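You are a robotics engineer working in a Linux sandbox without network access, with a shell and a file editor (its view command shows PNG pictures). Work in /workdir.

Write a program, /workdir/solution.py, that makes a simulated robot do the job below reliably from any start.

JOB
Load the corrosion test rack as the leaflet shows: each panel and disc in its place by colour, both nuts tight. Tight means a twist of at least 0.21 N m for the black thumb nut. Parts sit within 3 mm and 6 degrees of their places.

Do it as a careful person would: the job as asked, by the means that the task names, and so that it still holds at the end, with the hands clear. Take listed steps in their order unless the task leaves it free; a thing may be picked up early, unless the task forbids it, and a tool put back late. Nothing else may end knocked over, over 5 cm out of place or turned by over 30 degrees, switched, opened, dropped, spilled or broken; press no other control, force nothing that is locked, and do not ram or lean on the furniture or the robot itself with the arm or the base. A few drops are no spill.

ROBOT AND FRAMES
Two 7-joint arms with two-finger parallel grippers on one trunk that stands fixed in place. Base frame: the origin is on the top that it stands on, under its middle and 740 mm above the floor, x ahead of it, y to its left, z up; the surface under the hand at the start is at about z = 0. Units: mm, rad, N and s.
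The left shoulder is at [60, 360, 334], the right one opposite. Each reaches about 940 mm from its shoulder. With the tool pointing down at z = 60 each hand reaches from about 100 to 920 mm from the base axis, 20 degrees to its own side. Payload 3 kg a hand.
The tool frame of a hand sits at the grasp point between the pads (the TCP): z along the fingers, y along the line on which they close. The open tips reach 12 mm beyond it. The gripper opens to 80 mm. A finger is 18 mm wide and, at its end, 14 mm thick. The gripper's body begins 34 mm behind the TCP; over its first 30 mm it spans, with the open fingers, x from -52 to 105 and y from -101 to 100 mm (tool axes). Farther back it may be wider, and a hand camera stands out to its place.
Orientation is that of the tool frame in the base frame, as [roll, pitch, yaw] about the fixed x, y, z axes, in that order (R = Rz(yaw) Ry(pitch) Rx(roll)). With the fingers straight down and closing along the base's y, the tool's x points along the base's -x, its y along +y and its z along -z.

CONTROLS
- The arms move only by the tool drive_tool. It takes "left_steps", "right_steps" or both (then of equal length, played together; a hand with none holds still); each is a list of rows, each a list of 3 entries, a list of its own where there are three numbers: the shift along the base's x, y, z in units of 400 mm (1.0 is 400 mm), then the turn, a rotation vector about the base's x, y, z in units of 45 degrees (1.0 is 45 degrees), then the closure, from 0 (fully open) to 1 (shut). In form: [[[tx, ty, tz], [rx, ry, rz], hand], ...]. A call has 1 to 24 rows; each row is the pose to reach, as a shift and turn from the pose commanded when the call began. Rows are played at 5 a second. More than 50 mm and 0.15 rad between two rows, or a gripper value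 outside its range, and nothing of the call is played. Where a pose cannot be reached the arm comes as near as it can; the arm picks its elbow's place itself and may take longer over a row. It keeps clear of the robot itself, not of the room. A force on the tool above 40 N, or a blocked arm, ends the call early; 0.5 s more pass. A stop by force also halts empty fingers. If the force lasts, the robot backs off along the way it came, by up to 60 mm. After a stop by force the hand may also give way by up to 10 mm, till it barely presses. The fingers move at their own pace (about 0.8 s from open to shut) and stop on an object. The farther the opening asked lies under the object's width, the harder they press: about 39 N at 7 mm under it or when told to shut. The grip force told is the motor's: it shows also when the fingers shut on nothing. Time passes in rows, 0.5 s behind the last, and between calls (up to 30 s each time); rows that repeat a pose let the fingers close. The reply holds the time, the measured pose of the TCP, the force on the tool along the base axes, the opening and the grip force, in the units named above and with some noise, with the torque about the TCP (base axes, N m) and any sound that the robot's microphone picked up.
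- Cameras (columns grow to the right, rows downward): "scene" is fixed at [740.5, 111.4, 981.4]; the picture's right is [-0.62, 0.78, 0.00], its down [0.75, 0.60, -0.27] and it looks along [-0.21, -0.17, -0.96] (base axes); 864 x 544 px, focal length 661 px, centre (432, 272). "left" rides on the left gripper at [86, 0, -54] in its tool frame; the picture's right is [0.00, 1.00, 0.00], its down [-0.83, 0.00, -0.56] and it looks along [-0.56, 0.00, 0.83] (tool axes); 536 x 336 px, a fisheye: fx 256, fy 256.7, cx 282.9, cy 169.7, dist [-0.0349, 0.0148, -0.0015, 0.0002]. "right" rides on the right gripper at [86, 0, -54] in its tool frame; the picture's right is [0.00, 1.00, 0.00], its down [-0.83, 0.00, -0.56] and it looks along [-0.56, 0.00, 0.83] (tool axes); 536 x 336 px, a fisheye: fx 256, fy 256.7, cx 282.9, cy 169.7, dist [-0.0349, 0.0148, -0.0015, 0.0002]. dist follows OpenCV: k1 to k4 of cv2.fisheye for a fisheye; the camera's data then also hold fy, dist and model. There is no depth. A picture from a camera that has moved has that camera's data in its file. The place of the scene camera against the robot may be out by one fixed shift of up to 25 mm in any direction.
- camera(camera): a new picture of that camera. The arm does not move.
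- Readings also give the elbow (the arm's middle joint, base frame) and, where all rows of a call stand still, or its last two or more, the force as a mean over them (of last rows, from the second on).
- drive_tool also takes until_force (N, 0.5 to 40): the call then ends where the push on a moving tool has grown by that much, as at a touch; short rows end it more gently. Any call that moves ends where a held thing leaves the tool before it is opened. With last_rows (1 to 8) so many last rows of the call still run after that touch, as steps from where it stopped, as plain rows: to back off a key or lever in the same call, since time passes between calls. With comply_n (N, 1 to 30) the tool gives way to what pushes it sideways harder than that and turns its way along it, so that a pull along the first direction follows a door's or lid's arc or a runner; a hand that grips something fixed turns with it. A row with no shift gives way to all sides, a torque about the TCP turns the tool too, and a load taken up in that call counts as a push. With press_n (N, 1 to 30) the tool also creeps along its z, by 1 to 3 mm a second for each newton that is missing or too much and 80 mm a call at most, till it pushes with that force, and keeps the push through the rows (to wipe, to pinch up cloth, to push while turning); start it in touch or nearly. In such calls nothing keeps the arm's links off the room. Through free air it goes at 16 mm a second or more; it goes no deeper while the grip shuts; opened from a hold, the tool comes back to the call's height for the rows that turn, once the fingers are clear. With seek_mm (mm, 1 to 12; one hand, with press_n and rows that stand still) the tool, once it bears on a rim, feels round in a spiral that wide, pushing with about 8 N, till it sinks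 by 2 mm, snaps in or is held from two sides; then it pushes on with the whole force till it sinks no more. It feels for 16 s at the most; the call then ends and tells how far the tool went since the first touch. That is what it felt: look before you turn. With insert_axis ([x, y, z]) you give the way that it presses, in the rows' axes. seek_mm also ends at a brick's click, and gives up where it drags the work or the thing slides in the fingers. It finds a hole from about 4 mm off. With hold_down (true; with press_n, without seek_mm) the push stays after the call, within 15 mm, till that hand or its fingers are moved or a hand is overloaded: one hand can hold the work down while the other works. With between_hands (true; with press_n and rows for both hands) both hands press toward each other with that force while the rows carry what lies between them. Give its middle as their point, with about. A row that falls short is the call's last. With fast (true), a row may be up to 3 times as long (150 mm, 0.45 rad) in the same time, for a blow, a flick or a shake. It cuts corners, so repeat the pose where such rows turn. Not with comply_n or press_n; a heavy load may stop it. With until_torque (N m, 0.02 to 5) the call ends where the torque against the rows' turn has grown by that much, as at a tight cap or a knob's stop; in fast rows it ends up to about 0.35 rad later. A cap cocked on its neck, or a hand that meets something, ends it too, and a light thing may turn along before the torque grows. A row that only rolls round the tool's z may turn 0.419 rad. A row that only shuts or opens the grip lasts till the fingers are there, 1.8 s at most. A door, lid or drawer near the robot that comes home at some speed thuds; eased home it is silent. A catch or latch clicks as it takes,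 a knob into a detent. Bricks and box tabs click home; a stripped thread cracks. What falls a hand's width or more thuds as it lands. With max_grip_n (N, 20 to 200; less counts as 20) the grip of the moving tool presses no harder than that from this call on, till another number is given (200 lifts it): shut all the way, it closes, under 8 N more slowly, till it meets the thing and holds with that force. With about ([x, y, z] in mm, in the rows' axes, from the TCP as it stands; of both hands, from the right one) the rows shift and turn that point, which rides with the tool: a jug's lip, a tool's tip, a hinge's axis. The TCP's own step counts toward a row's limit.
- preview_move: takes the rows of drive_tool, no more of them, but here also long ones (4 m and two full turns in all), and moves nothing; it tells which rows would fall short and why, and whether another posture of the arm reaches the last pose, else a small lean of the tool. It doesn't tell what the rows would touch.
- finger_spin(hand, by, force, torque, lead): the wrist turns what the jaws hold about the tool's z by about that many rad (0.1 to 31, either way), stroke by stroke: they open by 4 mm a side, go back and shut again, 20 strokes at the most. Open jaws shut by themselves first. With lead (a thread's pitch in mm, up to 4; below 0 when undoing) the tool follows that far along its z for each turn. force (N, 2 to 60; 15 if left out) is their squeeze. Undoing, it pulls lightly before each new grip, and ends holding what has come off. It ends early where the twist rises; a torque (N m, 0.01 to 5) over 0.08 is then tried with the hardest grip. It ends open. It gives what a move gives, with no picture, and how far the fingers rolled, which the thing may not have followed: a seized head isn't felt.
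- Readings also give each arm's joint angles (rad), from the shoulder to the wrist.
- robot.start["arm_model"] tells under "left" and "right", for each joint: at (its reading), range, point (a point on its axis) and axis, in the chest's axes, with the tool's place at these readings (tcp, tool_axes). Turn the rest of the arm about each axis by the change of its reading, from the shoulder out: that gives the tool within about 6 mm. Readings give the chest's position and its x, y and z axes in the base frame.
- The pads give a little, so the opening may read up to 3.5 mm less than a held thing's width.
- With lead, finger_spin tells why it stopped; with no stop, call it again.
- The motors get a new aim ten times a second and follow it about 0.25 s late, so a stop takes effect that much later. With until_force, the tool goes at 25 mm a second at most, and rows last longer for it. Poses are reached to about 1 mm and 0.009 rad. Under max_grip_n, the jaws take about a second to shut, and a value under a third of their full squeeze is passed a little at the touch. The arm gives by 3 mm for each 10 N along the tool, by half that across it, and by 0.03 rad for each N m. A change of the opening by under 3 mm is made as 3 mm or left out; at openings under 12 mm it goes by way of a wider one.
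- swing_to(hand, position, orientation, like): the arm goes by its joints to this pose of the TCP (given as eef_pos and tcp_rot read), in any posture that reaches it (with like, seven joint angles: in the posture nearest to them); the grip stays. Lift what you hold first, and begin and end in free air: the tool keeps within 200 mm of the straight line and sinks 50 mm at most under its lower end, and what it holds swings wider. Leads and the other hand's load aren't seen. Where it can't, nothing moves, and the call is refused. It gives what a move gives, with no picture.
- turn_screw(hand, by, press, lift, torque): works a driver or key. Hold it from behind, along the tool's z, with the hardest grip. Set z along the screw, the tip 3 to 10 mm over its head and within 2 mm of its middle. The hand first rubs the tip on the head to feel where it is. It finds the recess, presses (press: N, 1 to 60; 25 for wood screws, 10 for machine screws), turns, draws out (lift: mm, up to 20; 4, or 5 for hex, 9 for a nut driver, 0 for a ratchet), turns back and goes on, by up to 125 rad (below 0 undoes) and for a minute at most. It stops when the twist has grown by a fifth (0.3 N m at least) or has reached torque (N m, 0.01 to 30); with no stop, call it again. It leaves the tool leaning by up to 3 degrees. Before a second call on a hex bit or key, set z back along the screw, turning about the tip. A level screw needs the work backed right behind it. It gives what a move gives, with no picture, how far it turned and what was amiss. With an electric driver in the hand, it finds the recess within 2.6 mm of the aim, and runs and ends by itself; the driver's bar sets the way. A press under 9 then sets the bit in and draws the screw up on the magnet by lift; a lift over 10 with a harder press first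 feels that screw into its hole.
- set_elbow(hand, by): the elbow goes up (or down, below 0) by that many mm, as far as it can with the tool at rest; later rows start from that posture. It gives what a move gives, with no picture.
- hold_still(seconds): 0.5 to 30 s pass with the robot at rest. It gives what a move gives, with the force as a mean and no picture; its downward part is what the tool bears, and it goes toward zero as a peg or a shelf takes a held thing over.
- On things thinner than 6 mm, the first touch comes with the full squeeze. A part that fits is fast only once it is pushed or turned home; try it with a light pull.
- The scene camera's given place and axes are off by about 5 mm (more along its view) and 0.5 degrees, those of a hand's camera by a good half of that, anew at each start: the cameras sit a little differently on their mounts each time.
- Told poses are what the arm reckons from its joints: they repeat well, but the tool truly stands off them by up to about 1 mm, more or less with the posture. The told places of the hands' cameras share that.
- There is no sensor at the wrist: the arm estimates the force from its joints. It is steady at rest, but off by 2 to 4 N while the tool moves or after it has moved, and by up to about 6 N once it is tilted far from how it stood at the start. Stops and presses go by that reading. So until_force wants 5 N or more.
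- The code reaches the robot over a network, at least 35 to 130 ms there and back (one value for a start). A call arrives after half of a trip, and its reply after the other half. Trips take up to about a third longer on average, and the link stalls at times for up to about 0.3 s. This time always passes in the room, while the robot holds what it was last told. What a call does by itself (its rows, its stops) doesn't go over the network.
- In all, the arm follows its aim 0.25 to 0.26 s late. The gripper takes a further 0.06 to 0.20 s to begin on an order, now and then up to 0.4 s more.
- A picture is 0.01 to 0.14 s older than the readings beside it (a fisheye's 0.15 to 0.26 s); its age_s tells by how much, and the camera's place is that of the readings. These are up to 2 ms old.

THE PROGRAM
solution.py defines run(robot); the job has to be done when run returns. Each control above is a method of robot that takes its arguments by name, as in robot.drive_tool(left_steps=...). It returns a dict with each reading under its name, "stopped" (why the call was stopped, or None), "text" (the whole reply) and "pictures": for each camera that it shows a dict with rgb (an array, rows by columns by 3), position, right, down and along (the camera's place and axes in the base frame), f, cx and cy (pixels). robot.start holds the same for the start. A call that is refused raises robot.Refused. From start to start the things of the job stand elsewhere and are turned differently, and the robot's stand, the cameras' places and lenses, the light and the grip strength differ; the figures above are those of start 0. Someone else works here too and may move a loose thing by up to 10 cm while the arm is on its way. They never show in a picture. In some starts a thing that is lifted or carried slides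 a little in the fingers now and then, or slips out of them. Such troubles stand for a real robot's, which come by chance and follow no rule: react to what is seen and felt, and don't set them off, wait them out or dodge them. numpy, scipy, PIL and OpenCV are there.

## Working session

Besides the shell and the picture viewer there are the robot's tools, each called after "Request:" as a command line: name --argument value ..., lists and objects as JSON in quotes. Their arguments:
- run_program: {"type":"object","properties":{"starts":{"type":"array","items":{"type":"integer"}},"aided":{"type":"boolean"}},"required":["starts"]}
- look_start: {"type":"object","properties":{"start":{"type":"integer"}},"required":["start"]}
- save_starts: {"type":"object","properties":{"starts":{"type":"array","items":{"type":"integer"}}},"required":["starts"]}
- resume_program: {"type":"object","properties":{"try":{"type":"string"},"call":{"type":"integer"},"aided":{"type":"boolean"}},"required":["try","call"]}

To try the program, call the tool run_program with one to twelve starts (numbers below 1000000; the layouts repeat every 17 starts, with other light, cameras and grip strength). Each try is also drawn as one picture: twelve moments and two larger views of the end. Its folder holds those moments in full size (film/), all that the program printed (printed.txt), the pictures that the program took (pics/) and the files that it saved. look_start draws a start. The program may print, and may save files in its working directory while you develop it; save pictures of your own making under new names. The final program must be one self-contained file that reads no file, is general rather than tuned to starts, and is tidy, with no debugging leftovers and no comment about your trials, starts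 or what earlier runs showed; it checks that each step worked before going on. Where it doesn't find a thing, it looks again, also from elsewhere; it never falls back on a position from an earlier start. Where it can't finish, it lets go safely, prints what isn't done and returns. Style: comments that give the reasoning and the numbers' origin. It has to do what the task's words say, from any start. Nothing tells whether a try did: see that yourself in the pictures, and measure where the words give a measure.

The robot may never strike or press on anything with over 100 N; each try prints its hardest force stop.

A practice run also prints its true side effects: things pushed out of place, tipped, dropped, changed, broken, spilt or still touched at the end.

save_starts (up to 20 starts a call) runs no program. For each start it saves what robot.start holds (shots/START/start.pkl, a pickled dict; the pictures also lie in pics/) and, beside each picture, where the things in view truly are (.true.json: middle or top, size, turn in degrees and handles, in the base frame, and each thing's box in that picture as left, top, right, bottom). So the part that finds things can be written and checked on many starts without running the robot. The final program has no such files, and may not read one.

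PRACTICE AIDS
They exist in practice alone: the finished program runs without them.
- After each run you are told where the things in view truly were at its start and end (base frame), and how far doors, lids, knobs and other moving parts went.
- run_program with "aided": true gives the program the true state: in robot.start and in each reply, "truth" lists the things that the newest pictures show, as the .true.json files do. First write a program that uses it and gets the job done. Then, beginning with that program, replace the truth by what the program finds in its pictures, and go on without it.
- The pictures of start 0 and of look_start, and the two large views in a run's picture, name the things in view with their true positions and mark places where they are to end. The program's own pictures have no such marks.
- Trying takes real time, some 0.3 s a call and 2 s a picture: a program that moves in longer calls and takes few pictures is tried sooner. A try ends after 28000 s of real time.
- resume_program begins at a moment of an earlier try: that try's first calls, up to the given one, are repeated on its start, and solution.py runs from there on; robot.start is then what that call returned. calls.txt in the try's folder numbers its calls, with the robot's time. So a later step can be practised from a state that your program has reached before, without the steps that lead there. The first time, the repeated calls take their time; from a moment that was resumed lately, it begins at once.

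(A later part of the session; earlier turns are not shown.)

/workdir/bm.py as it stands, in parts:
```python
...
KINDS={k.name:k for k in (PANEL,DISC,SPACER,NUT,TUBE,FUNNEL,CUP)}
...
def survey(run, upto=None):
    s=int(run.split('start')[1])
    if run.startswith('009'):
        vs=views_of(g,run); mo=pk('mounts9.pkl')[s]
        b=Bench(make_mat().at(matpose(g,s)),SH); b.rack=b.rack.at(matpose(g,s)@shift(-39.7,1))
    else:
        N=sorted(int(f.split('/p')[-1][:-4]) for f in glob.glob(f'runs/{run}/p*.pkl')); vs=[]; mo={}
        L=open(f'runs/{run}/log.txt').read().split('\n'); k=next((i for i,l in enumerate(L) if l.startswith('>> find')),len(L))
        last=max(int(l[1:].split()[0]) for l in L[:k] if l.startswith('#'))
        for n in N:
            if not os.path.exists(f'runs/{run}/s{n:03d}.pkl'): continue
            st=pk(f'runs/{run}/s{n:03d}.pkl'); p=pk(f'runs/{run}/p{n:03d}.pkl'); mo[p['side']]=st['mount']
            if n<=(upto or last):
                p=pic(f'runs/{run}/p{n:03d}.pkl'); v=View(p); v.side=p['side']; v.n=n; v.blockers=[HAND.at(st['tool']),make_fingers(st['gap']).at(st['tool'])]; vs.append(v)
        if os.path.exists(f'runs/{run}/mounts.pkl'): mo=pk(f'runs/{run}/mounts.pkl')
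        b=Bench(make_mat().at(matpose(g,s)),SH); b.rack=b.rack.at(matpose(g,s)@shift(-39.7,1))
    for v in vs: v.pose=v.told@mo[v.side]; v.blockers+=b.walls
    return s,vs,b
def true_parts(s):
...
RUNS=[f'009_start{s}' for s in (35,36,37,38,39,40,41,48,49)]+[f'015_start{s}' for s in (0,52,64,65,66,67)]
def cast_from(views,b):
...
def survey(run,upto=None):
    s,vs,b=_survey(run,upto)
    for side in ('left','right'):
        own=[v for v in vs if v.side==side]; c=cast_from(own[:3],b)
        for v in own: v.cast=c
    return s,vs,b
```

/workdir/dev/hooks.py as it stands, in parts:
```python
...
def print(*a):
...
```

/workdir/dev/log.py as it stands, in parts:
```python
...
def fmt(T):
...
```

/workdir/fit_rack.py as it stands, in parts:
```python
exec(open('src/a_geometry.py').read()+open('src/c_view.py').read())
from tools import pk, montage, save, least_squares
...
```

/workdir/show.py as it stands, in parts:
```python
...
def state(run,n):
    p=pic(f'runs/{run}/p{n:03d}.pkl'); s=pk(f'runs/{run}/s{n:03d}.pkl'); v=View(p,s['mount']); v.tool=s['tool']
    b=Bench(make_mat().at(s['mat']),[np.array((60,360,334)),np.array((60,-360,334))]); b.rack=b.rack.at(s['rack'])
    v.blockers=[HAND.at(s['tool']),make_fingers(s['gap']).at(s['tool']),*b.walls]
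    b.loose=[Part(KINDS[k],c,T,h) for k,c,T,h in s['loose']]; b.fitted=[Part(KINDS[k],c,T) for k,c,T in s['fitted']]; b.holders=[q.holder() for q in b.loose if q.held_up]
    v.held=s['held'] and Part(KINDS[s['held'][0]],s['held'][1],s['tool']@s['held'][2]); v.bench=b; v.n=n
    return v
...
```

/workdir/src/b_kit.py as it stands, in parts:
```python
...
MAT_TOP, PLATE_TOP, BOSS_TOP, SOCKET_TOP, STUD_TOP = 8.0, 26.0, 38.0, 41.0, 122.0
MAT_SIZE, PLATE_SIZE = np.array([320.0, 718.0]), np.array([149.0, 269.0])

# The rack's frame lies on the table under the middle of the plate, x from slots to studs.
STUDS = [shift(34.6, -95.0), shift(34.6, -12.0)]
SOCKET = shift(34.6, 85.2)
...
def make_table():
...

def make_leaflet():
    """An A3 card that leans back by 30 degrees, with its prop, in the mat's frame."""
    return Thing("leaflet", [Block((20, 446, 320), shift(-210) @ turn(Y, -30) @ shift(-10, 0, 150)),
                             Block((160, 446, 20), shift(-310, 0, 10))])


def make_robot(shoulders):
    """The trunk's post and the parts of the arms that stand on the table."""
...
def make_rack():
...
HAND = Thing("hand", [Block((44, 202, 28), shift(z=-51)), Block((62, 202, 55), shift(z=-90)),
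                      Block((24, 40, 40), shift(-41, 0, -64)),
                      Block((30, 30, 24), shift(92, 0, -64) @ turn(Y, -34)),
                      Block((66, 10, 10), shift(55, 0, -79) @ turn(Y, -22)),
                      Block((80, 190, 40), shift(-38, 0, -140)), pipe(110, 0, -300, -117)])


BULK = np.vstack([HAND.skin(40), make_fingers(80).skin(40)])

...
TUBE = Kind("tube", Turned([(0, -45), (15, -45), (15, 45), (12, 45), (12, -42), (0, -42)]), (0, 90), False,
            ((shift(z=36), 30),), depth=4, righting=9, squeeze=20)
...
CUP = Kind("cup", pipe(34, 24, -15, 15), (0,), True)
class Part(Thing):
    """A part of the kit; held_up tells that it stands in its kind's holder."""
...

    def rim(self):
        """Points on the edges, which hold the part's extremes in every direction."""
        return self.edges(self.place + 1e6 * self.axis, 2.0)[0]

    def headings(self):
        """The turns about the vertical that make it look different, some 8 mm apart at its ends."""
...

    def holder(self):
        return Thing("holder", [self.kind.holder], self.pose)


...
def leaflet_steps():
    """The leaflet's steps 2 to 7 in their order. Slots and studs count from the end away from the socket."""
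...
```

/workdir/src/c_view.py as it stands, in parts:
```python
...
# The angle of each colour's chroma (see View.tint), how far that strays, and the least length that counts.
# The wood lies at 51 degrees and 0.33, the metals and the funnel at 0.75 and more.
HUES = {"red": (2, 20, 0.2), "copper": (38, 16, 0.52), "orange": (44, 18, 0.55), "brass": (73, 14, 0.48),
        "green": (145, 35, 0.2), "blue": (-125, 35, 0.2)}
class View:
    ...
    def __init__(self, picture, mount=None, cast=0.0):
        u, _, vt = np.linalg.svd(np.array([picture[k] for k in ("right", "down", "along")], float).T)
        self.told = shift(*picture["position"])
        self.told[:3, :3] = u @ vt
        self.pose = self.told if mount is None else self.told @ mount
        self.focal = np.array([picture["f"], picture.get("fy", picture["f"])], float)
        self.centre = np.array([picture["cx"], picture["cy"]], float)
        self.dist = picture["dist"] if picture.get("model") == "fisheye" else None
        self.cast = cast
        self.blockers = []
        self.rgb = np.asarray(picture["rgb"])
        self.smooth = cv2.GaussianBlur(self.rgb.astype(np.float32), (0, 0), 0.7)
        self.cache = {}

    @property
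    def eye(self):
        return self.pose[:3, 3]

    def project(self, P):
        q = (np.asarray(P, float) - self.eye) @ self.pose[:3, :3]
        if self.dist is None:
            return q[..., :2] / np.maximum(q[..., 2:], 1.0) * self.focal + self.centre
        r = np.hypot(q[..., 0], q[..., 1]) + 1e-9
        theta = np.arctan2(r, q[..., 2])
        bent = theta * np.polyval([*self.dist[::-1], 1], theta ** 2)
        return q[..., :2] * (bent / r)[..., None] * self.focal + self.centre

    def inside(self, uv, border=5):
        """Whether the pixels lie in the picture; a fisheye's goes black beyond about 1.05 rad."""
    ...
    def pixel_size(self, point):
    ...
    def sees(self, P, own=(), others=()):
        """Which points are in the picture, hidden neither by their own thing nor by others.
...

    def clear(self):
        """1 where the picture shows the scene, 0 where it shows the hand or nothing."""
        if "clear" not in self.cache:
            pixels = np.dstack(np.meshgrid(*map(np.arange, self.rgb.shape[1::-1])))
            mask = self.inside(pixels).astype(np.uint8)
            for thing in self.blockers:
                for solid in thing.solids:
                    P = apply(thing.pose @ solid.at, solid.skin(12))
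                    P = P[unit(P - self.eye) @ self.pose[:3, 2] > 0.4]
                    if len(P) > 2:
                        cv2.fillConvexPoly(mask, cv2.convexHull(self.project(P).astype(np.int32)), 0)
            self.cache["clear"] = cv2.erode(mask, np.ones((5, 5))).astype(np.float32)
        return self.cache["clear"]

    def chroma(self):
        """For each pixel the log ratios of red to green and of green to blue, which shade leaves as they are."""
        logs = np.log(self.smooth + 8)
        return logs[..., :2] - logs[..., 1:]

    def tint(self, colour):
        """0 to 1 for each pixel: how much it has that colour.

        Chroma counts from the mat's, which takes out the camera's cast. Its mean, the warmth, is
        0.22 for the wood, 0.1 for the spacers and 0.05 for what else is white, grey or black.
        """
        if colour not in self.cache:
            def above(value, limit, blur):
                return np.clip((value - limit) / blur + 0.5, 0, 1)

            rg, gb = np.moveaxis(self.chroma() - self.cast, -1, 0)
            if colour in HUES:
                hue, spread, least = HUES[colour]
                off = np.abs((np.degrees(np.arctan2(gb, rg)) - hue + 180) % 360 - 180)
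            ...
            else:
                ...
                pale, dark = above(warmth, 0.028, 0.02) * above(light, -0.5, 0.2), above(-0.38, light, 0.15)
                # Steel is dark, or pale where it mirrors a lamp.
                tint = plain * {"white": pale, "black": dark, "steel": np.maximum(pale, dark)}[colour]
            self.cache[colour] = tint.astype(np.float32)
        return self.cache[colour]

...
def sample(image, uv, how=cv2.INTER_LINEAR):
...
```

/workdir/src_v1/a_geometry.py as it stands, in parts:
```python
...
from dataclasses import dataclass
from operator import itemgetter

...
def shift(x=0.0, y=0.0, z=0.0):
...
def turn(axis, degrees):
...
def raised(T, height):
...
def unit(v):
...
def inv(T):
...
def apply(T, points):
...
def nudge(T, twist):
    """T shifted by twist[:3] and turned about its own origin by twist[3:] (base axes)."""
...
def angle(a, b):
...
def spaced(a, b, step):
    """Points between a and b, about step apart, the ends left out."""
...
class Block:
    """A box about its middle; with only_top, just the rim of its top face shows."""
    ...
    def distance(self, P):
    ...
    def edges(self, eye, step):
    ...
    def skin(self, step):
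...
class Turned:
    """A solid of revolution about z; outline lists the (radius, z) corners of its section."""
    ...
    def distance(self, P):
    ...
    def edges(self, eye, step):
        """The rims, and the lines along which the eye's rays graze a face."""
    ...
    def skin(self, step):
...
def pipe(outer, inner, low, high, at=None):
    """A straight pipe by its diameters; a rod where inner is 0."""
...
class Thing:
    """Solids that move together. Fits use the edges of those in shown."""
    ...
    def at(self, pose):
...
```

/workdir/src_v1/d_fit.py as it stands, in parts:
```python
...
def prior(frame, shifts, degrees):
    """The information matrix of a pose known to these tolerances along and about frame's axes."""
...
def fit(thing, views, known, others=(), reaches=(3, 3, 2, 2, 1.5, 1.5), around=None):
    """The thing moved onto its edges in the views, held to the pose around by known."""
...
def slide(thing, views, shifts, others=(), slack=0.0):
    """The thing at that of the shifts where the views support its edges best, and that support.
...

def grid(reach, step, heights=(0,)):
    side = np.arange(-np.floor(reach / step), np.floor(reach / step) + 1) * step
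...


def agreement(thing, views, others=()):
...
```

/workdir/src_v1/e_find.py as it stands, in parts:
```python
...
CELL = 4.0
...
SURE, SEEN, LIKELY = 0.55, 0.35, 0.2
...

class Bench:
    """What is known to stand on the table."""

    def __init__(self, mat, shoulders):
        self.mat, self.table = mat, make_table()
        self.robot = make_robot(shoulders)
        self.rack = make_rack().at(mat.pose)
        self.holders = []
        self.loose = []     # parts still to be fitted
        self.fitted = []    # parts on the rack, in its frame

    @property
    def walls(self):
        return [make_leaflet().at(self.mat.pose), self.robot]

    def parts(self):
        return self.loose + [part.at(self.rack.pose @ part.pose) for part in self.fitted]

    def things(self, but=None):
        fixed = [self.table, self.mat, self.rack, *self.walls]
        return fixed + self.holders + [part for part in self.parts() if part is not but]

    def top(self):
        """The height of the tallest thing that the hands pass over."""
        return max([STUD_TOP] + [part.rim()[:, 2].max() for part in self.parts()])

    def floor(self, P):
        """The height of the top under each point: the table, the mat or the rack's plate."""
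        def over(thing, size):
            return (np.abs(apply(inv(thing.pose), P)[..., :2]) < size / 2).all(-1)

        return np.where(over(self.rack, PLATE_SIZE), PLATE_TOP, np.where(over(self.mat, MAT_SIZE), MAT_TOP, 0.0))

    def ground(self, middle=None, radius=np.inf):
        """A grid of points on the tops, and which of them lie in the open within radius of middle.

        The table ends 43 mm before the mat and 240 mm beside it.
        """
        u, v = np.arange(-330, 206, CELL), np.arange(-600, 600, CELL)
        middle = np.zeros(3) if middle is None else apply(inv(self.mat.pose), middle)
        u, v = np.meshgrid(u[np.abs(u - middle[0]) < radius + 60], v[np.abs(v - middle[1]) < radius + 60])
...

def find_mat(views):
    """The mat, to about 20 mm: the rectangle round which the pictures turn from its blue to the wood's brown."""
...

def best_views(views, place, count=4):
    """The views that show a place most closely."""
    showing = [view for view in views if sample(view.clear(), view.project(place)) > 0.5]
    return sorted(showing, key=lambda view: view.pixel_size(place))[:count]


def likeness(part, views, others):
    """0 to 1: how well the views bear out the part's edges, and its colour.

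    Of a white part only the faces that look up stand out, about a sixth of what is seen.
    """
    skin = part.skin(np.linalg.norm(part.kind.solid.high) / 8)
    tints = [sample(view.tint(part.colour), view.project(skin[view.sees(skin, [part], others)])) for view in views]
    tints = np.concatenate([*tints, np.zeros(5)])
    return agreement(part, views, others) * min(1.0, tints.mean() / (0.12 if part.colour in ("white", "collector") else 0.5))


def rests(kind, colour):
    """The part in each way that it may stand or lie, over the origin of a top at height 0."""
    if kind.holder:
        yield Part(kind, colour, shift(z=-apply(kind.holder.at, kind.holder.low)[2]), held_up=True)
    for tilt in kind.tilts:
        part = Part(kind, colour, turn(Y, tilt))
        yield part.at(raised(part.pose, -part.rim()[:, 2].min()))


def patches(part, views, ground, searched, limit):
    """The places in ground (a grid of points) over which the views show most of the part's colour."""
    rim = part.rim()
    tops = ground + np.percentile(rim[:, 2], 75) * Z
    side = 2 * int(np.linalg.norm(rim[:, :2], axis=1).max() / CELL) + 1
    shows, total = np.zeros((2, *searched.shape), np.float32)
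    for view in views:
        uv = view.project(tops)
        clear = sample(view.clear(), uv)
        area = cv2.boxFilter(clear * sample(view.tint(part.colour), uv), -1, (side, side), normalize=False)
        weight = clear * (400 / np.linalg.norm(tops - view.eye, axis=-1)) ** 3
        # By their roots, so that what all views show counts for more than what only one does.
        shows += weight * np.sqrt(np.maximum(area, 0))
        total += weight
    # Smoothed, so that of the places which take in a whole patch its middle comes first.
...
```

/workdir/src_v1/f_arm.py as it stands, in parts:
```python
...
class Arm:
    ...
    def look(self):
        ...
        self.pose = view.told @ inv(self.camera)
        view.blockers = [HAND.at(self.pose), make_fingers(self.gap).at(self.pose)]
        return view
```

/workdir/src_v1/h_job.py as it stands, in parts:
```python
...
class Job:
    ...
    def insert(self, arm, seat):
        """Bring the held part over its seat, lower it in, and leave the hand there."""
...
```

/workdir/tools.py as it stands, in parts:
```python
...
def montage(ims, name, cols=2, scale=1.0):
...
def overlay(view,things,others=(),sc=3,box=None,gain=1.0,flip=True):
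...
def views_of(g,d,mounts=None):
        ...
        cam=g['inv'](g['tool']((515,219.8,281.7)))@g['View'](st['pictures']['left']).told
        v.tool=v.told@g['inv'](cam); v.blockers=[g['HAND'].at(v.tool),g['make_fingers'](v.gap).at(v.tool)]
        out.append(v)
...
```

View /workdir/v/m.png

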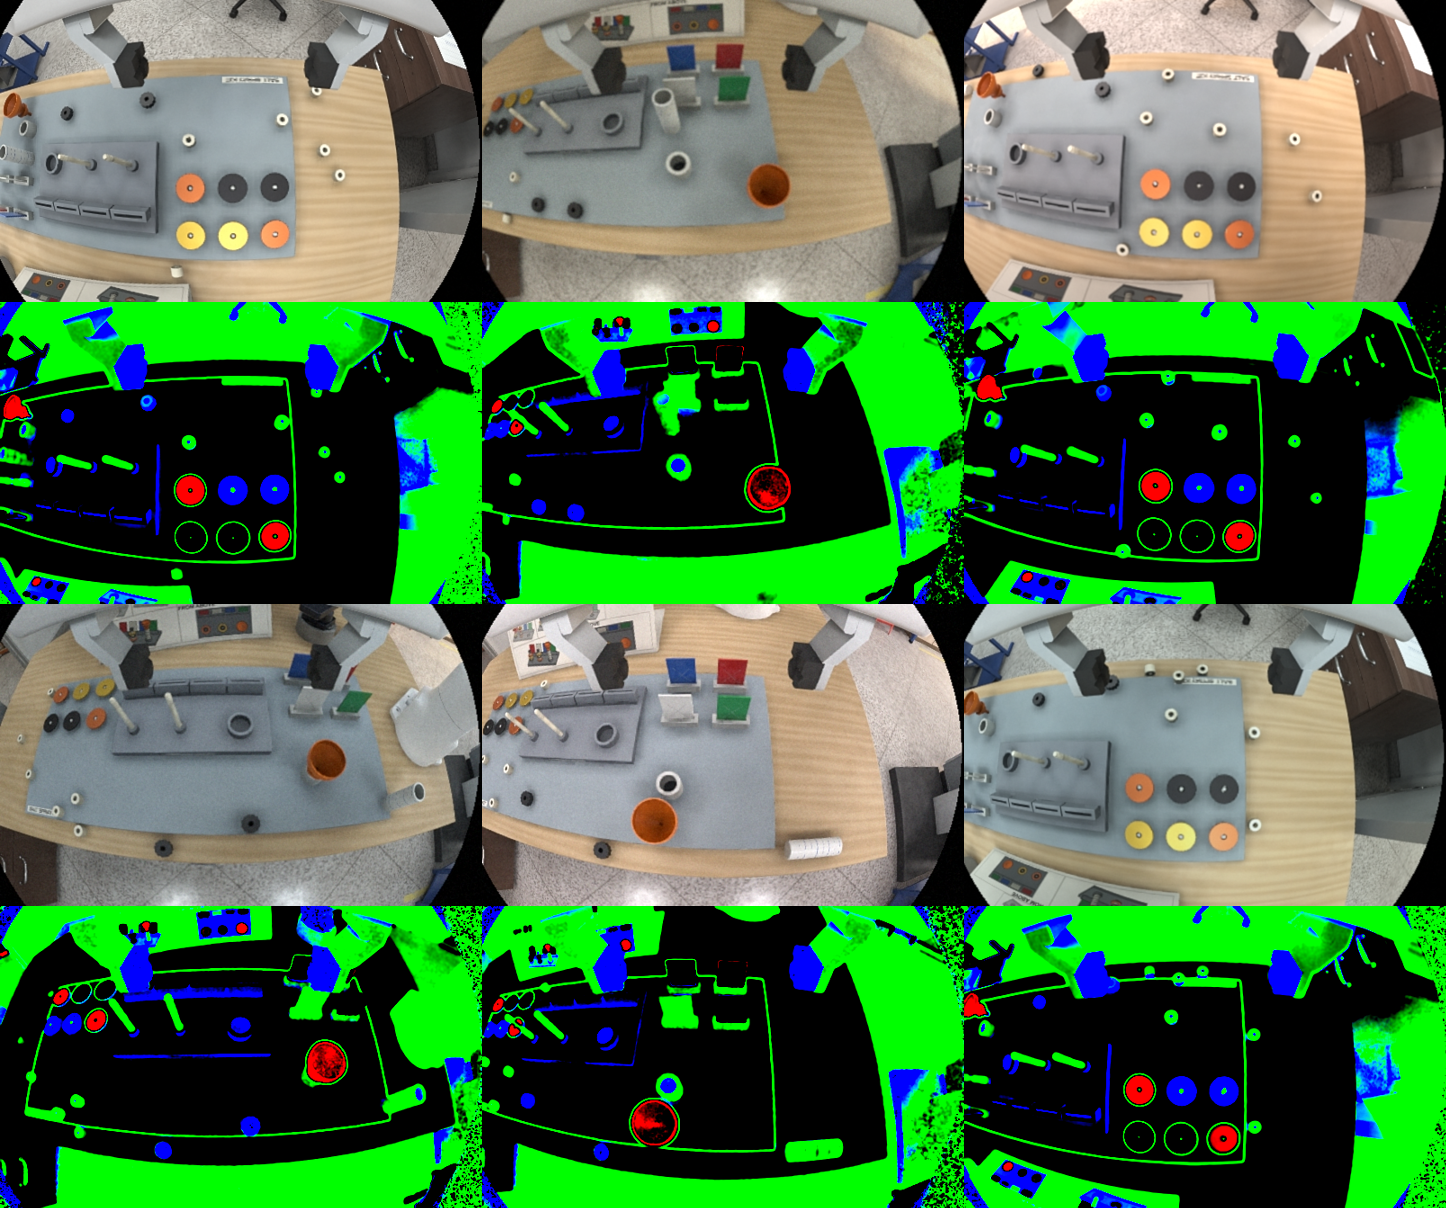

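```bash
cd /workdir; python3 - <<'E'
p='src/c_view.py'; s=open(p).read()
s=s.replace('''# The wood lies at 51 degrees and 0.33, the metals and the funnel at 0.75 and more.
HUES = {"red": (2, 20, 0.2), "copper": (38, 16, 0.52), "orange": (44, 18, 0.55), "brass": (73, 14, 0.48),''','''# The wood lies at 51 degrees and a length of 0.33, the metals and the funnel at 0.75 and more.
HUES = {"red": (2, 20, 0.2), "copper": (38, 16, 0.52), "orange": (52, 26, 0.55), "brass": (73, 14, 0.48),''')
s=s.replace('''        self.blockers = []
''','''        self.blockers = []      # what hides the scene: the hand, the leaflet, the robot
        self.table = None
''')
s=s.replace("theta = np.arctan2(r, q[..., 2])","theta = np.minimum(np.arctan2(r, q[..., 2]), 1.5)")
a=s.index('    def clear(self):'); b=s.index('    def chroma(self):')
s=s[:a]+'''    def silhouette(self, part, others=()):
        """Visible points that show within a part's outline, such that show just beyond it, and its size in pixels."""
        rim, ray = part.rim(), unit(part.place - self.eye)
        uv = self.project(rim).astype(np.float32)
        hull = cv2.convexHull(uv, returnPoints=False)[:, 0]
        corners = rim[np.r_[hull, hull[0]]]
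        way = np.r_[0, np.cumsum(np.linalg.norm(np.cross(np.diff(corners, axis=0), ray), axis=1))]
        P = np.array([np.interp(np.arange(32) * way[-1] / 32, way, c) for c in corners.T]).T
        middle = P.mean(0)
        out = unit(np.cross(np.roll(P, 1, 0) - np.roll(P, -1, 0), ray))
        out *= np.sign((out * (P - middle)).sum()) * 2.5 * max(1.0, self.pixel_size(middle))
        P = np.vstack([middle + 0.55 * (P - middle), middle + 0.85 * (P - middle), P + out])
        seen = self.sees(P, others=others) if others else np.ones(96, bool)
        return P[:64][seen[:64]], P[64:][seen[64:]], np.sqrt(cv2.contourArea(uv[hull]))

    def clear(self):
        """1 where the picture shows the table, 0 where it shows a blocker, the room or nothing."""
        if "clear" not in self.cache:
            mask = np.zeros(self.rgb.shape[:2], np.uint8)
            corners = apply(self.table.pose, TABLE_CORNERS)
            rim = np.vstack([spaced(a, b, 20) for a, b in zip(corners, np.roll(corners, 1, 0))])
            cv2.fillPoly(mask, [self.project(rim).astype(np.int32)], 1)
            mask *= self.inside(np.dstack(np.meshgrid(*map(np.arange, mask.shape[::-1]))))
            for thing in self.blockers:
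                for solid in thing.solids:
                    P = apply(thing.pose @ solid.at, solid.skin(12))
                    P = P[unit(P - self.eye) @ self.pose[:3, 2] > 0.4]
                    if len(P) > 2:
                        cv2.fillConvexPoly(mask, cv2.convexHull(self.project(P).astype(np.int32)), 0)
            self.cache["clear"] = cv2.erode(mask, np.ones((5, 5))).astype(np.float32)
        return self.cache["clear"]

'''+s[b:]
s=s.replace('''        """0 to 1 for each pixel: how much it has that colour.
''','''        """Two values of 0 to 1 for each pixel: how much it has that colour, and whether it is clear at all.
''')
s=s.replace('''                # Steel is dark, or pale where it mirrors a lamp.
''','''                # Where the mat borders on something warm, blurred pixels pass through white.
                near = np.ones((7, 7))
                pale *= np.maximum(above(cv2.erode(warmth, near), 0.028, 0.02), above(0.17, cv2.dilate(warmth, near), 0.03))
                # Steel is dark, or pale where it mirrors a lamp.
''')
s=s.replace("self.cache[colour] = tint.astype(np.float32)","self.cache[colour] = np.dstack([tint * self.clear(), self.clear()]).astype(np.float32)")
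open(p,'w').write(s)

p='src/b_kit.py'; s=open(p).read()
s=s.replace('''MAT_SIZE, PLATE_SIZE = np.array([320.0, 718.0]), np.array([149.0, 269.0])
''','''MAT_SIZE, PLATE_SIZE = np.array([320.0, 718.0]), np.array([149.0, 269.0])
# In the mat's frame: the table ends 43 mm before the mat and 240 mm beside it.
TABLE_CORNERS = np.array([(-340, -599, 0), (203, -599, 0), (203, 599, 0), (-340, 599, 0)], float)
''')
s=s.replace('''def make_leaflet():''','''def make_fences():
    """Other furniture stands close to the table's ends, so the hands stay within 40 mm of them."""
    return Thing("fences", [Block((4000, 200, 2000), shift(y=v)) for v in (-740, 740)])


def make_leaflet():''')
s=s.replace('''    @property
    def reach(self):''','''    @cached_property
    def rim(self):
        """Points on the edges, which hold the part's extremes in every direction."""
        return self.solid.edges(1e6 * Z, 2.0)[0]

    @property
    def reach(self):''')
s=s.replace('''    def rim(self):
        """Points on the edges, which hold the part's extremes in every direction."""
        return self.edges(self.place + 1e6 * self.axis, 2.0)[0]

    def headings''','''    def rim(self):
        return apply(self.pose, self.kind.rim)

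    def headings''')
s=s.replace('''    def holder(self):
        return Thing("holder", [self.kind.holder], self.pose)''','''    def holders(self):
        return [Thing("holder", [self.kind.holder], self.pose)] if self.held_up else []''')
open(p,'w').write(s)
p='src/a_geometry.py'; s=open(p).read()
s=s.replace("from operator import itemgetter","from functools import cached_property\nfrom operator import itemgetter")
open(p,'w').write(s)

p='src/d_fit.py'; s=open(p).read()
s=s.replace('''def grid(reach''','''def cover(part, views, shifts, others=()):
    """The part at that of the shifts where it covers its colour best, and how well.

    That is the share of its silhouette that has the colour, less the share of what lies just round it.
    """
    sums = np.zeros((2, len(shifts), 2))
    for view in views:
        *zones, size = view.silhouette(part, others)
        for total, P in zip(sums, zones):
            total += size * sample(view.tint(part.colour), view.project(P + shifts[:, None])).sum(1)
    # The constants stand for a third of a small silhouette, so that a mere glimpse proves nothing.
    within, beyond = sums[..., 0] / (sums[..., 1] + [[300], [150]])
    best = (within - beyond).argmax()
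    return part.at(shift(*shifts[best]) @ part.pose), within[best] - beyond[best]


def grid(reach''')
open(p,'w').write(s)

p='src/e_find.py'; s=open(p).read()
a=s.index('class Bench:'); b=s.index('def find_mat(views):')
s=s[:a]+'''class Bench:
    """What is known to stand on the table."""

    def __init__(self, mat, shoulders):
        self.mat, self.table, self.fences = mat, make_table(), make_fences()
        self.walls = [make_leaflet(), make_robot(shoulders)]
        self.lay_out(mat.pose)
        self.rack = make_rack().at(mat.pose)
        self.holders = []
        self.loose = []     # parts still to be fitted
        self.fitted = []    # parts on the rack, in its frame

    def lay_out(self, pose):
        """Put the mat at this pose, and with it all that is reckoned from the mat."""
        self.mat.pose = self.table.pose = self.fences.pose = self.walls[0].pose = pose

    def add(self, part):
        """List a loose part, and what it stands in; that may have been listed before."""
        self.loose.insert(0, part)
        for holder in part.holders():
            self.holders = [old for old in self.holders if np.linalg.norm(old.place - holder.place) > 15] + [holder]

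    def parts(self):
        return self.loose + [part.at(self.rack.pose @ part.pose) for part in self.fitted]

    def things(self, but=None):
        fixed = [self.table, self.mat, self.rack, *self.walls]
        return fixed + self.holders + [part for part in self.parts() if part is not but]

    def top(self):
        """The height of the tallest thing that the hands pass over."""
        return max([STUD_TOP] + [part.rim()[:, 2].max() for part in self.parts()])

    def floor(self, P):
        """The height of the top under each point: the table, the mat or the rack's plate."""
        def over(thing, size):
            return (np.abs(apply(inv(thing.pose), P)[..., :2]) < size / 2).all(-1)

        return np.where(over(self.rack, PLATE_SIZE), PLATE_TOP, np.where(over(self.mat, MAT_SIZE), MAT_TOP, 0.0))

    def ground(self, middle=None, radius=np.inf):
        """A grid of points on the tops, and which of them lie in the open within radius of middle."""
        u, v = (np.arange(ends.min(), ends.max(), CELL) for ends in TABLE_CORNERS.T[:2])
        middle = np.zeros(3) if middle is None else self.over_table(middle, 0)
        middle = apply(inv(self.mat.pose), middle)
        u, v = np.meshgrid(u[np.abs(u - middle[0]) < radius + 60], v[np.abs(v - middle[1]) < radius + 60])
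        P = apply(self.mat.pose, np.dstack([u, v, 0 * u]))
        P[..., 2] = self.floor(P)
        return P, (np.hypot(u - middle[0], v - middle[1]) < radius) & (distance(self.walls, P + 8 * Z) > 4)

    def over_table(self, place, margin):
        """The nearest place of that height which lies margin inside the table's edges."""
        local = apply(inv(self.mat.pose), place)
        local[:2] = np.clip(local[:2], TABLE_CORNERS[0, :2] + margin, TABLE_CORNERS[2, :2] - margin)
        return apply(self.mat.pose, local)

    def cast(self, views):
        """The chroma of the mat, most of which lies bare, in these views of one camera."""
        P = apply(self.mat.pose, list(itertools.product(range(-130, 131, 12), range(-325, 326, 12), [MAT_TOP + 1])))
        return np.median(np.vstack([sample(view.chroma(), view.project(P[view.sees(P, others=[self.rack])]))
                                    for view in views]), axis=0)


'''+s[b:]
a=s.index('def best_views(')
s=s[:a]+'''def best_views(views, place, count=4):
    """The views that show a place most closely."""
    showing = [view for view in views if view.sees(place[None])[0]]
    return sorted(showing, key=lambda view: view.pixel_size(place))[:count]


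def likeness(part, views, others):
    """0 to 1: how well the views bear out the part's edges and its colour, whose cover is 0.5 to 0.95 if it is there."""
    return agreement(part, views, others) * np.clip(cover(part, views, np.zeros((1, 3)), others)[1] / 0.4 - 0.25, 0, 1)


def rests(kind, colour):
    """The part in each way that it may stand or lie, over the origin of a top at height 0."""
    if kind.holder:
        yield Part(kind, colour, shift(z=-apply(kind.holder.at, kind.holder.low)[2]), held_up=True)
    for tilt in kind.tilts:
        part = Part(kind, colour, turn(Y, tilt))
        yield part.at(raised(part.pose, -part.rim()[:, 2].min()))


def patches(part, views, ground, searched, limit):
    """The places in ground (a grid of points) over which the views show most of the part's colour."""
    rim = part.rim()
    tops = ground + np.percentile(rim[:, 2], 65) * Z
    side = 2 * int(np.linalg.norm(rim[:, :2], axis=1).max() / CELL) + 1
    shows, total = np.zeros((2, *searched.shape), np.float32)
    for view in views:
        tint, clear = np.moveaxis(sample(view.tint(part.colour), view.project(tops)), -1, 0)
        area = cv2.boxFilter(tint, -1, (side, side), normalize=False)
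        weight = cv2.blur(clear, (side, side)) * (400 / np.linalg.norm(tops - view.eye, axis=-1)) ** 3
        # By their roots, so that what all views show counts for more than what only one does.
        shows += weight * np.sqrt(np.maximum(area, 0))
        total += weight
    # Smoothed, so that of the places which take in a whole patch its middle comes first.
    area = cv2.GaussianBlur((CELL * shows / (total + 0.1)) ** 2, (0, 0), max(1, side / 6)) * searched
    least = 0.1 * cv2.contourArea(cv2.convexHull(rim[:, :2].astype(np.float32)))
    for _ in range(limit):
        if area.max() < least:
            break
        place = ground[np.unravel_index(area.argmax(), area.shape)]
        area[np.linalg.norm((ground - place)[..., :2], axis=-1) < 1.3 * part.kind.reach] = 0
        yield place


def settle(part, views, others, loose=False):
    """The part fitted to its edges, and its likeness. Unless loose it keeps to its rest's height and tilt."""
    known = prior(np.eye(4), (6, 6, 6), (12, 12, 12)) if loose else prior(np.eye(4), (6, 6, 0.5), (0.7, 0.7, 12))
    others = others + part.holders()
    part = fit(part, views, known, others, reaches=(5, 4, 3, 3, 2, 2, 2, 1.5, 1.5))
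    return part, likeness(part, views, others)


def lean(part, views, others):
    """The part as it may lean on something: turned and shifted in ever finer steps till it covers its colour best."""
    part = Part(part.kind, part.colour, part.pose)
    for degrees in (24, 24, 24, 16, 16, 8, 8, 8, 4, 4):
        shifts = grid(degrees / 2, degrees / 4, np.arange(-2, 3) * degrees / 4)
        part = max((cover(part.at(nudge(part.pose, np.r_[0, 0, 0, np.radians(degrees) * axis])), views, shifts, others)
                    for axis in (0 * Z, X, -X, Y, -Y, Z, -Z)), key=score)[0]
    return settle(part, views, others, loose=True)


def gaping(tube, views):
    """Above 0 if the views bear out that the tube's top is its open end, below 0 if they show the opposite.

    The bore's edge has a support of about 0.6 on an open end, and next to none on a closed one.
    """
    total = 0.0
    for view, side in itertools.product(views, (1, -1)):
        end = tube.pose @ shift(z=side * TUBE.half)
        if angle(view.eye - end[:3, 3], side * tube.axis) < 70:
            bore = Thing("bore", [Turned([(0, 0), (12, 0), (0, 0.1)])], end)
            total += side * (agreement(bore, [view]) - 0.3)
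    return total


def find_parts(kind, colour, count, views, bench, middle=None, radius=np.inf):
    """The parts within radius of middle that the bench doesn't list yet, each with its likeness, the best first.

    The search ends once it is sure of count of them.
    """
    ground, searched = bench.ground(middle, radius)
    searched &= distance(bench.parts(), ground + 8 * Z) > 4
    things, likes = bench.things(), {}

    def consider(part, like):
        solid = [thing for thing in things if thing.name != "holder" or not part.held_up]
        if like > LIKELY and distance(solid, part.skin(4)).min() > -3 and apart([*bench.parts(), part])[-1] is part:
            likes[part] = like

    def found(least):
        return apart(sorted((part for part in likes if likes[part] > least), key=likes.get, reverse=True))

    covers = {}
    for rest in rests(kind, colour):
        if rest.tilt > 1 and len(found(SURE)) >= count:
            break
        rough = {}
        for place in patches(rest, views, ground, searched, 4 * count + 16):
            near = best_views(views, place + rest.place)
            if len(near) > 1:
                part, share = max((cover(rest.at(shift(*place) @ turn(Z, yaw) @ rest.pose), near,
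                                         grid(kind.reach, kind.reach / 6)) for yaw in rest.headings()), key=score)
                covers[part] = share
                rough[part.at(raised(part.pose, -place[2]))] = share
        for part in apart(sorted((part for part in rough if rough[part] > 0.25), key=rough.get, reverse=True))[:count + 4]:
            # Beside the edge of the mat or the plate it may stand on either top.
            for floor in np.unique(bench.floor(part.place + grid(6, 6))):
                near = best_views(views, part.place + floor * Z)
                start = max((slide(part.at(raised(part.pose, floor) @ turn(part.pose[2, :3], yaw)), near, grid(4, 1.3), slack=1.3)
                             for yaw in ((-6, 0, 6) if len(rest.headings()) > 1 else (0,))), key=score)[0]
                consider(*settle(start, near, things))
    if len(found(SURE)) < count:
        unsure = apart(found(SURE) + sorted(covers, key=covers.get, reverse=True))[len(found(SURE)):]
        for part in unsure[:count + 1 - len(found(SURE))]:
            part, like = lean(part, best_views(views, part.place), things)
            # A free pose fits any picture a little better than one at rest.
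            consider(part, like - 0.05)
    return [(part, likes[part]) for part in found(LIKELY)]


def apart(parts):
    """The parts without those that lie at the place of an earlier one."""
    kept = []
    for part in parts:
        if all(np.linalg.norm(part.place - other.place) > 1.8 * min(part.kind.solid.high[1], other.kind.solid.high[1])
               for other in kept if other.colour == part.colour):
            kept.append(part)
    return kept
'''
open(p,'w').write(s)
s=open('bm.py').read()
s=s.replace("for v in vs: v.pose=v.told@mo[v.side]; v.blockers+=b.walls","for v in vs: v.pose=v.told@mo[v.side]; v.blockers+=b.walls; v.table=b.table")
s=s.replace("c=cast_from(own[:3],b)","c=b.cast(own[:3])")
open('bm.py','w').write(s)
E
cat > b1.py <<'E'
from bm import *
from collections import Counter
runs=[RUNS[int(a)] for a in sys.argv[1:]]
for run in runs:
    s,vs,b=survey(run); T=true_parts(s); t0=time.time(); out=[]
    need=Counter((q.part.kind,q.part.colour) for q in leaflet_steps()); need[CUP,'white']=1
    for kind,colour in sorted(need,key=lambda k:(k[1] in('white','steel','black'),-k[0].half)):
        n=need[kind,colour]; r=find_parts(kind,colour,n,vs,b); txt=[]
        for i,(p,l) in enumerate(r):
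            tr=[q for q in T if q.kind is kind and q.colour==colour]
            e=min([np.linalg.norm(q.place-p.place) for q in tr]) if tr else -1
            txt.append(('|' if i==n else '')+f'{l:.2f}'+(f'({e:.0f})' if e>2.5 else '')+(f't{p.tilt:.0f}' if p.tilt>3 else '')+('!H' if kind.holder and not p.held_up else ''))
            if i<n: (b.holders.append(p) if kind is CUP else b.add(p))
        out.append(f'{colour[:2]}{kind.name[0]}:'+','.join(txt)+(' MISSING' if len(r)<n else ''))
    print(run,f'{time.time()-t0:.0f}s',' '.join(out),flush=True)
E
(python3 b1.py 0 1 2 3 4 5 6 7 > o1.txt 2>&1 & python3 b1.py 8 9 10 11 12 13 14 > o2.txt 2>&1; wait); cat o1.txt o2.txt
```

```text
Still running in the background as job /tmp/bash_jobs.1000/046f618aa6bc (pid 5111).
```

```bash
cd /workdir; cat o1.txt o2.txt
```

```text
009_start35 77s rep:0.61 blp:0.63 grp:0.70 orf:0.67 cod:0.74,0.73 brd:0.73,0.60 wht:0.58,|0.25 whp:0.55,|0.22(472) whc: MISSING whs:0.70,0.68,0.67,0.64,0.60,0.44,|0.30(160)t86,0.26(68)t90 bln:0.74,0.60,|0.28 std:0.81,0.75
009_start36 37s rep:0.59 blp:0.59 grp:0.67 orf:0.63 cod:0.76,0.72 brd:0.74,0.62 wht:0.61,|0.23 whp:0.55 whc:0.65 whs:0.65,0.63,0.61,0.61,0.57,0.56,|0.24(30),0.23(56) bln:0.80,0.78,|0.36,0.22 std:0.80,0.76,|0.30(465),0.22(478)
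009_start37 67s rep:0.61 blp:0.71 grp:0.63 orf:0.70 cod:0.72,0.71 brd:0.75,0.72 wht:0.64,|0.30 whp:0.51,|0.38(206)t29!H,0.29(231)t90!H whc:0.70,|0.23,0.20 whs:0.64,0.63,0.63,0.61,0.61,0.54,|0.24(35)t90,0.24(528)t90 bln:0.79,0.61,|0.43,0.24,0.21 std:0.78,0.76,|0.38(471)!H
009_start38 74s rep:0.67 blp:0.55 grp:0.57 orf:0.53,|0.27t180,0.24t180,0.21t70 cod:0.73,0.71 brd:0.77,0.75 wht:0.49,|0.31t90,0.22t90,0.21 whp:0.55,|0.21(226) whc:0.60,|0.22 whs:0.65,0.65,0.62,0.60,0.59,0.57 bln:0.74,0.62,|0.40,0.24 std:0.78,0.74,|0.28(470)!H,0.26(593)
009_start39 105s rep:0.45 blp:0.63(3) grp:0.66 orf:0.66 cod:0.75,0.70 brd:0.69,0.59 wht:0.49,|0.22 whp:0.55 whc: MISSING whs:0.66,0.62,0.60,0.59,0.51,0.50,|0.21(35) bln:0.79,0.56,|0.38,0.28 std:0.82,0.73,|0.23(175)
009_start40 77s rep:0.64 blp:0.62 grp:0.61 orf:0.58 cod:0.74,0.73 brd:0.76,0.71 wht:0.50t146,|0.48,0.36t90,0.34t90,0.24t90 whp:0.56,|0.34(220),0.24(183) whc:0.29 whs:0.69,0.69,0.65,0.63,0.63,0.53,|0.22(604)t90 bln:0.81,0.81,|0.39,0.20 std:0.76,0.73,|0.22(579)!H
009_start41 106s rep:0.51(3) blp:0.43(6)t16!H grp:0.69 orf:0.69 cod:0.73,0.72 brd:0.74,0.65 wht:0.54,|0.24t90 whp:0.54 whc:0.60,|0.21 whs:0.65,0.65,0.62,0.44,0.36,0.27(185)t90,|0.21(52)t90 bln:0.76,0.70,|0.24 std:0.81,0.73,|0.40(464),0.22(204)!H
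009_start49 79s rep:0.65 blp:0.63 grp:0.20(11)t26!H orf:0.64 cod:0.73,0.72 brd:0.73,0.70 wht:0.59 whp:0.47,|0.27(231) whc:0.66,|0.22 whs:0.62,0.61,0.60,0.54,0.52(6)t61,0.21(590)t90 bln:0.78,0.75,|0.25 std:0.78,0.76,|0.40(473)!H,0.32(202),0.24(534)!H
015_start0 81s rep:0.73 blp:0.66 grp:0.75 orf:0.62 cod:0.74,0.74 brd:0.75,0.64 wht:0.68 whp:0.54 whc: MISSING whs:0.63,0.60,0.59,0.58,0.49,0.37 bln:0.81,0.80,|0.23 std:0.77,0.72
015_start52 117s rep:0.40(5) blp:0.31(12) grp:0.63(3) orf:0.66 cod:0.72,0.72 brd:0.68,0.63(3) wht:0.53,|0.23t36 whp:0.48(3) whc:0.22 whs:0.64,0.59,0.58,0.58,0.55,0.48,|0.24(68)t90,0.22(72)t90,0.21(160)t90 bln:0.74,0.64,|0.38,0.22 std:0.77,0.70
015_start64 100s rep:0.72 blp:0.66 grp:0.74 orf:0.74 cod:0.72,0.70 brd:0.74,0.62 wht:0.64t90,|0.38 whp:0.54,|0.41(287),0.35(504)t90!H whc:0.40,|0.39 whs:0.67,0.64,0.62,0.56 MISSING bln:0.71,0.61t180,|0.43,0.30t90,0.29t90,0.27t90 std:0.74,0.71,|0.32(462),0.26(178)
015_start65 93s rep:0.51(17) blp:0.65(3) grp:0.75 orf:0.70 cod:0.74,0.64 brd:0.72,0.58 wht:0.66,|0.21 whp:0.44(4) whc: MISSING whs:0.67,0.67,0.61,0.51,0.26(85)t90,0.24(84) bln:0.79,0.76,|0.36,0.28 std:0.72,0.66
015_start66 89s rep:0.26(19) blp:0.69 grp: MISSING orf:0.70 cod:0.74,0.72 brd:0.75,0.74 wht:0.60 whp:0.48 whc:0.67,|0.21 whs:0.64,0.63,0.56(3),0.54,0.51,0.25(37)t90 bln:0.78,0.76,|0.24 std:0.73,0.73,|0.35(475)!H
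```

```bash
cd /workdir; pkill -f b1.py; cat > b2.py <<'E'
from bm import *
import cProfile,pstats
run=sys.argv[1]; s,vs,b=survey(run); T=true_parts(s); kind=KINDS[sys.argv[3]]; colour=sys.argv[2]; n=int(sys.argv[4])
pr=cProfile.Profile(); pr.enable()
r=find_parts(kind,colour,n,vs,b); pr.disable()
if '-p' in sys.argv: pstats.Stats(pr).sort_stats('cumtime').print_stats(14)
for p,l in r: print('found',fmt(p.pose),round(l,2))
ims=[]
for q in T:
    if q.kind is kind and q.colour==colour:
        near=best_views(vs,q.place); p,l=settle(q,near,b.things()); Z0=np.zeros((1,3))
        print('true',fmt(q.pose),'->',fmt(p.pose),round(l,2),'cover',round(cover(p,near,Z0,b.things())[1],2),round(cover(p,near,Z0)[1],2),[(v.n if hasattr(v,'n') else v.name,round(cover(p,[v],Z0)[1],2),round(agreement(p,[v]),2)) for v in near])
        if l<0.5 or n==1:
          for v in near:
            c=v.project(p.place).astype(int); h=int(np.clip(kind.reach*3/v.pixel_size(p.place),30,70)); x=np.clip(c[0]-h,0,536-2*h); y=np.clip(c[1]-h,0,336-2*h)
            a=overlay(v,[p],sc=2,box=(x,y,x+2*h,y+2*h)); t=v.tint(colour)[y:y+2*h,x:x+2*h][::-1,::-1]; t=(np.dstack([t[...,0],t[...,0],t[...,1]])*255).astype(np.uint8)
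            ims+=[cv2.resize(a,(200,200)),cv2.resize(t,(200,200))]
if ims: montage(ims,'m.png',8)
E
python3 b2.py 015_start66 green panel 1 -p | cut -c1-200 | grep -v '^$'
```

```text
         1196891 function calls (1194183 primitive calls) in 5.743 seconds
   Ordered by: cumulative time
   List reduced from 313 to 14 due to restriction <14>
   ncalls  tottime  percall  cumtime  percall filename:lineno(function)
        1    0.001    0.001    5.743    5.743 <string>:889(find_parts)
4846/3602    0.002    0.000    4.437    0.001 {built-in method builtins.max}
      233    0.169    0.001    4.349    0.019 <string>:643(cover)
        2    0.000    0.000    3.995    1.998 <string>:865(lean)
      160    0.003    0.000    3.625    0.023 <string>:870(<genexpr>)
      932    0.088    0.000    3.143    0.003 <string>:484(silhouette)
      776    0.116    0.000    3.067    0.004 <string>:458(sees)
     1470    0.025    0.000    2.869    0.002 <string>:221(distance)
     6118    0.389    0.000    2.837    0.000 <string>:190(distance)
    63748    2.623    0.000    2.623    0.000 {method 'reduce' of 'numpy.ufunc' objects}
     7467    0.005    0.000    1.084    0.000 {method 'max' of 'numpy.ndarray' objects}
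     8359    0.005    0.000    1.078    0.000 {method 'min' of 'numpy.ndarray' objects}
true [460.0 100.0 48.0] z[0.00 0.00 1.00] h0.0 -> [460.3 101.0 48.0] z[-0.00 0.00 1.00] h0.5 0.28 cover 0.23 0.23 [(19, np.float64(0.26), np.float64(0.43)), (41, np.float64(0.12), np.float64(0.48)), (
```

View /workdir/v/m.png

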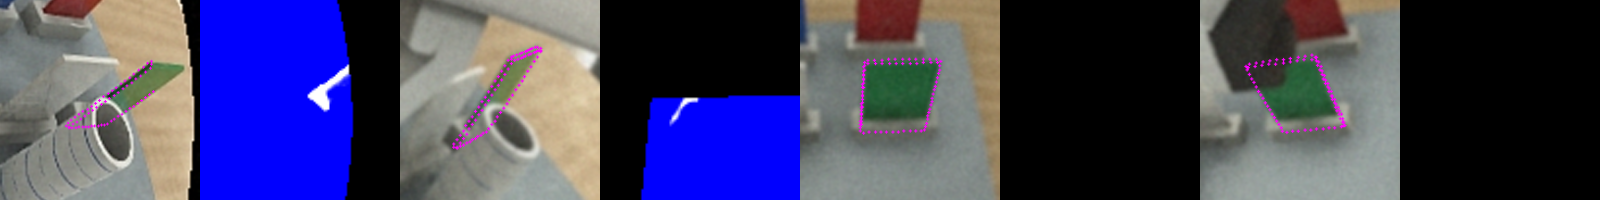

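```bash
cd /workdir; cat > b3.py <<'E'
from bm import *
s,vs,b=survey(sys.argv[1])
montage([np.ascontiguousarray((v.rgb*(0.35+0.65*v.clear()[...,None])).astype(np.uint8)[::-1,::-1]) for v in vs[3:12]],'m.png',3,0.8)
E
python3 b3.py 015_start66
```

```text
(no output)
```

View /workdir/v/m.png

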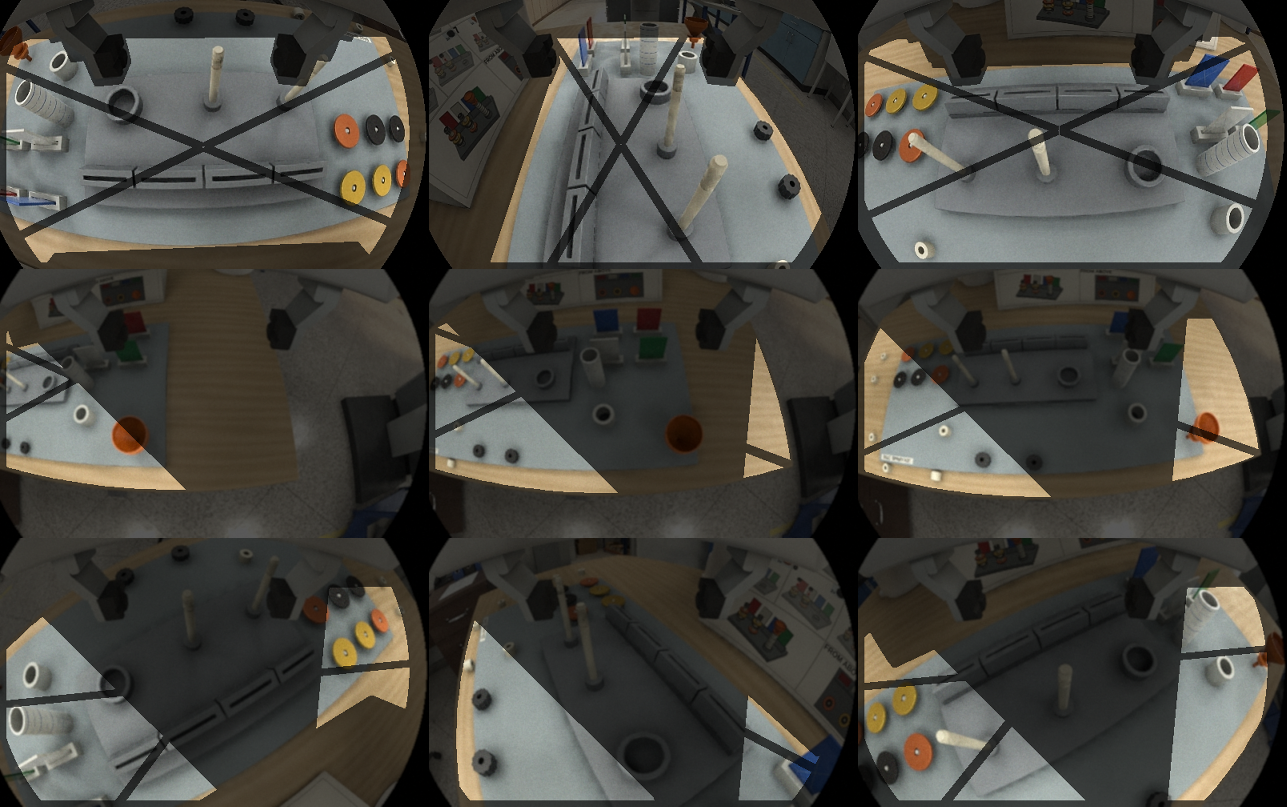

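```bash
cd /workdir; python3 - <<'E'
p='src/c_view.py'; s=open(p).read()
a=s.index('    def clear(self):'); b=s.index('    def chroma(self):')
s=s[:a]+'''    def clear(self):
        """1 where the picture shows the table, 0 where it shows a blocker, the room or nothing."""
        if "clear" not in self.cache:
            def paint(corners, value):
                sides = np.linspace(corners, np.roll(corners, -1, 0), 30, axis=1)
                cv2.fillPoly(mask, [self.project(sides.reshape(-1, 3)).astype(np.int32)], value)

            mask = np.zeros(self.rgb.shape[:2], np.uint8)
            paint(apply(self.table.pose, TABLE_CORNERS), 1)
            mask *= self.inside(np.dstack(np.meshgrid(*map(np.arange, mask.shape[::-1]))))
            for thing in self.blockers:
                for solid in thing.solids:
                    P = apply(thing.pose @ solid.at, solid.skin(12))
                    rays = unit(P - self.eye) @ self.pose[:3, :3]
                    P, rays = P[rays[:, 2] > 0.2], rays[rays[:, 2] > 0.2].astype(np.float32)
                    if len(P) > 2:
                        paint(P[cv2.convexHull(rays[:, :2] / rays[:, 2:], returnPoints=False)[:, 0]], 0)
            self.cache["clear"] = cv2.erode(mask, np.ones((5, 5))).astype(np.float32)
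        return self.cache["clear"]

'''+s[b:]
open(p,'w').write(s)
p='src/b_kit.py'; s=open(p).read()
s=s.replace('''BULK = np.vstack''','''PALM = Thing("palm", HAND.solids[:1])
BULK = np.vstack''').replace('pipe(110, 0, -300, -117)])\n\n\n','pipe(110, 0, -300, -117)])\n')
open(p,'w').write(s)
E
sed -i "s/HAND.at(v.tool)/PALM.at(v.tool)/; s/g\['HAND'\].at(v.tool)/g['PALM'].at(v.tool)/" tools.py; sed -i "s/HAND.at(st/PALM.at(st/" bm.py; sed -i "s/HAND.at(s\[/PALM.at(s[/; s/b.holders=\[q.holder() for q in b.loose if q.held_up\]/b.holders=[h for q in b.loose for h in q.holders()]; v.table=b.table; v.cast=s.get('cast',0.0)/" show.py; sed -i 's/HAND.at(self.pose)/PALM.at(self.pose)/' src/f_arm.py; python3 b3.py 015_start66
```

```text
(no output)
```

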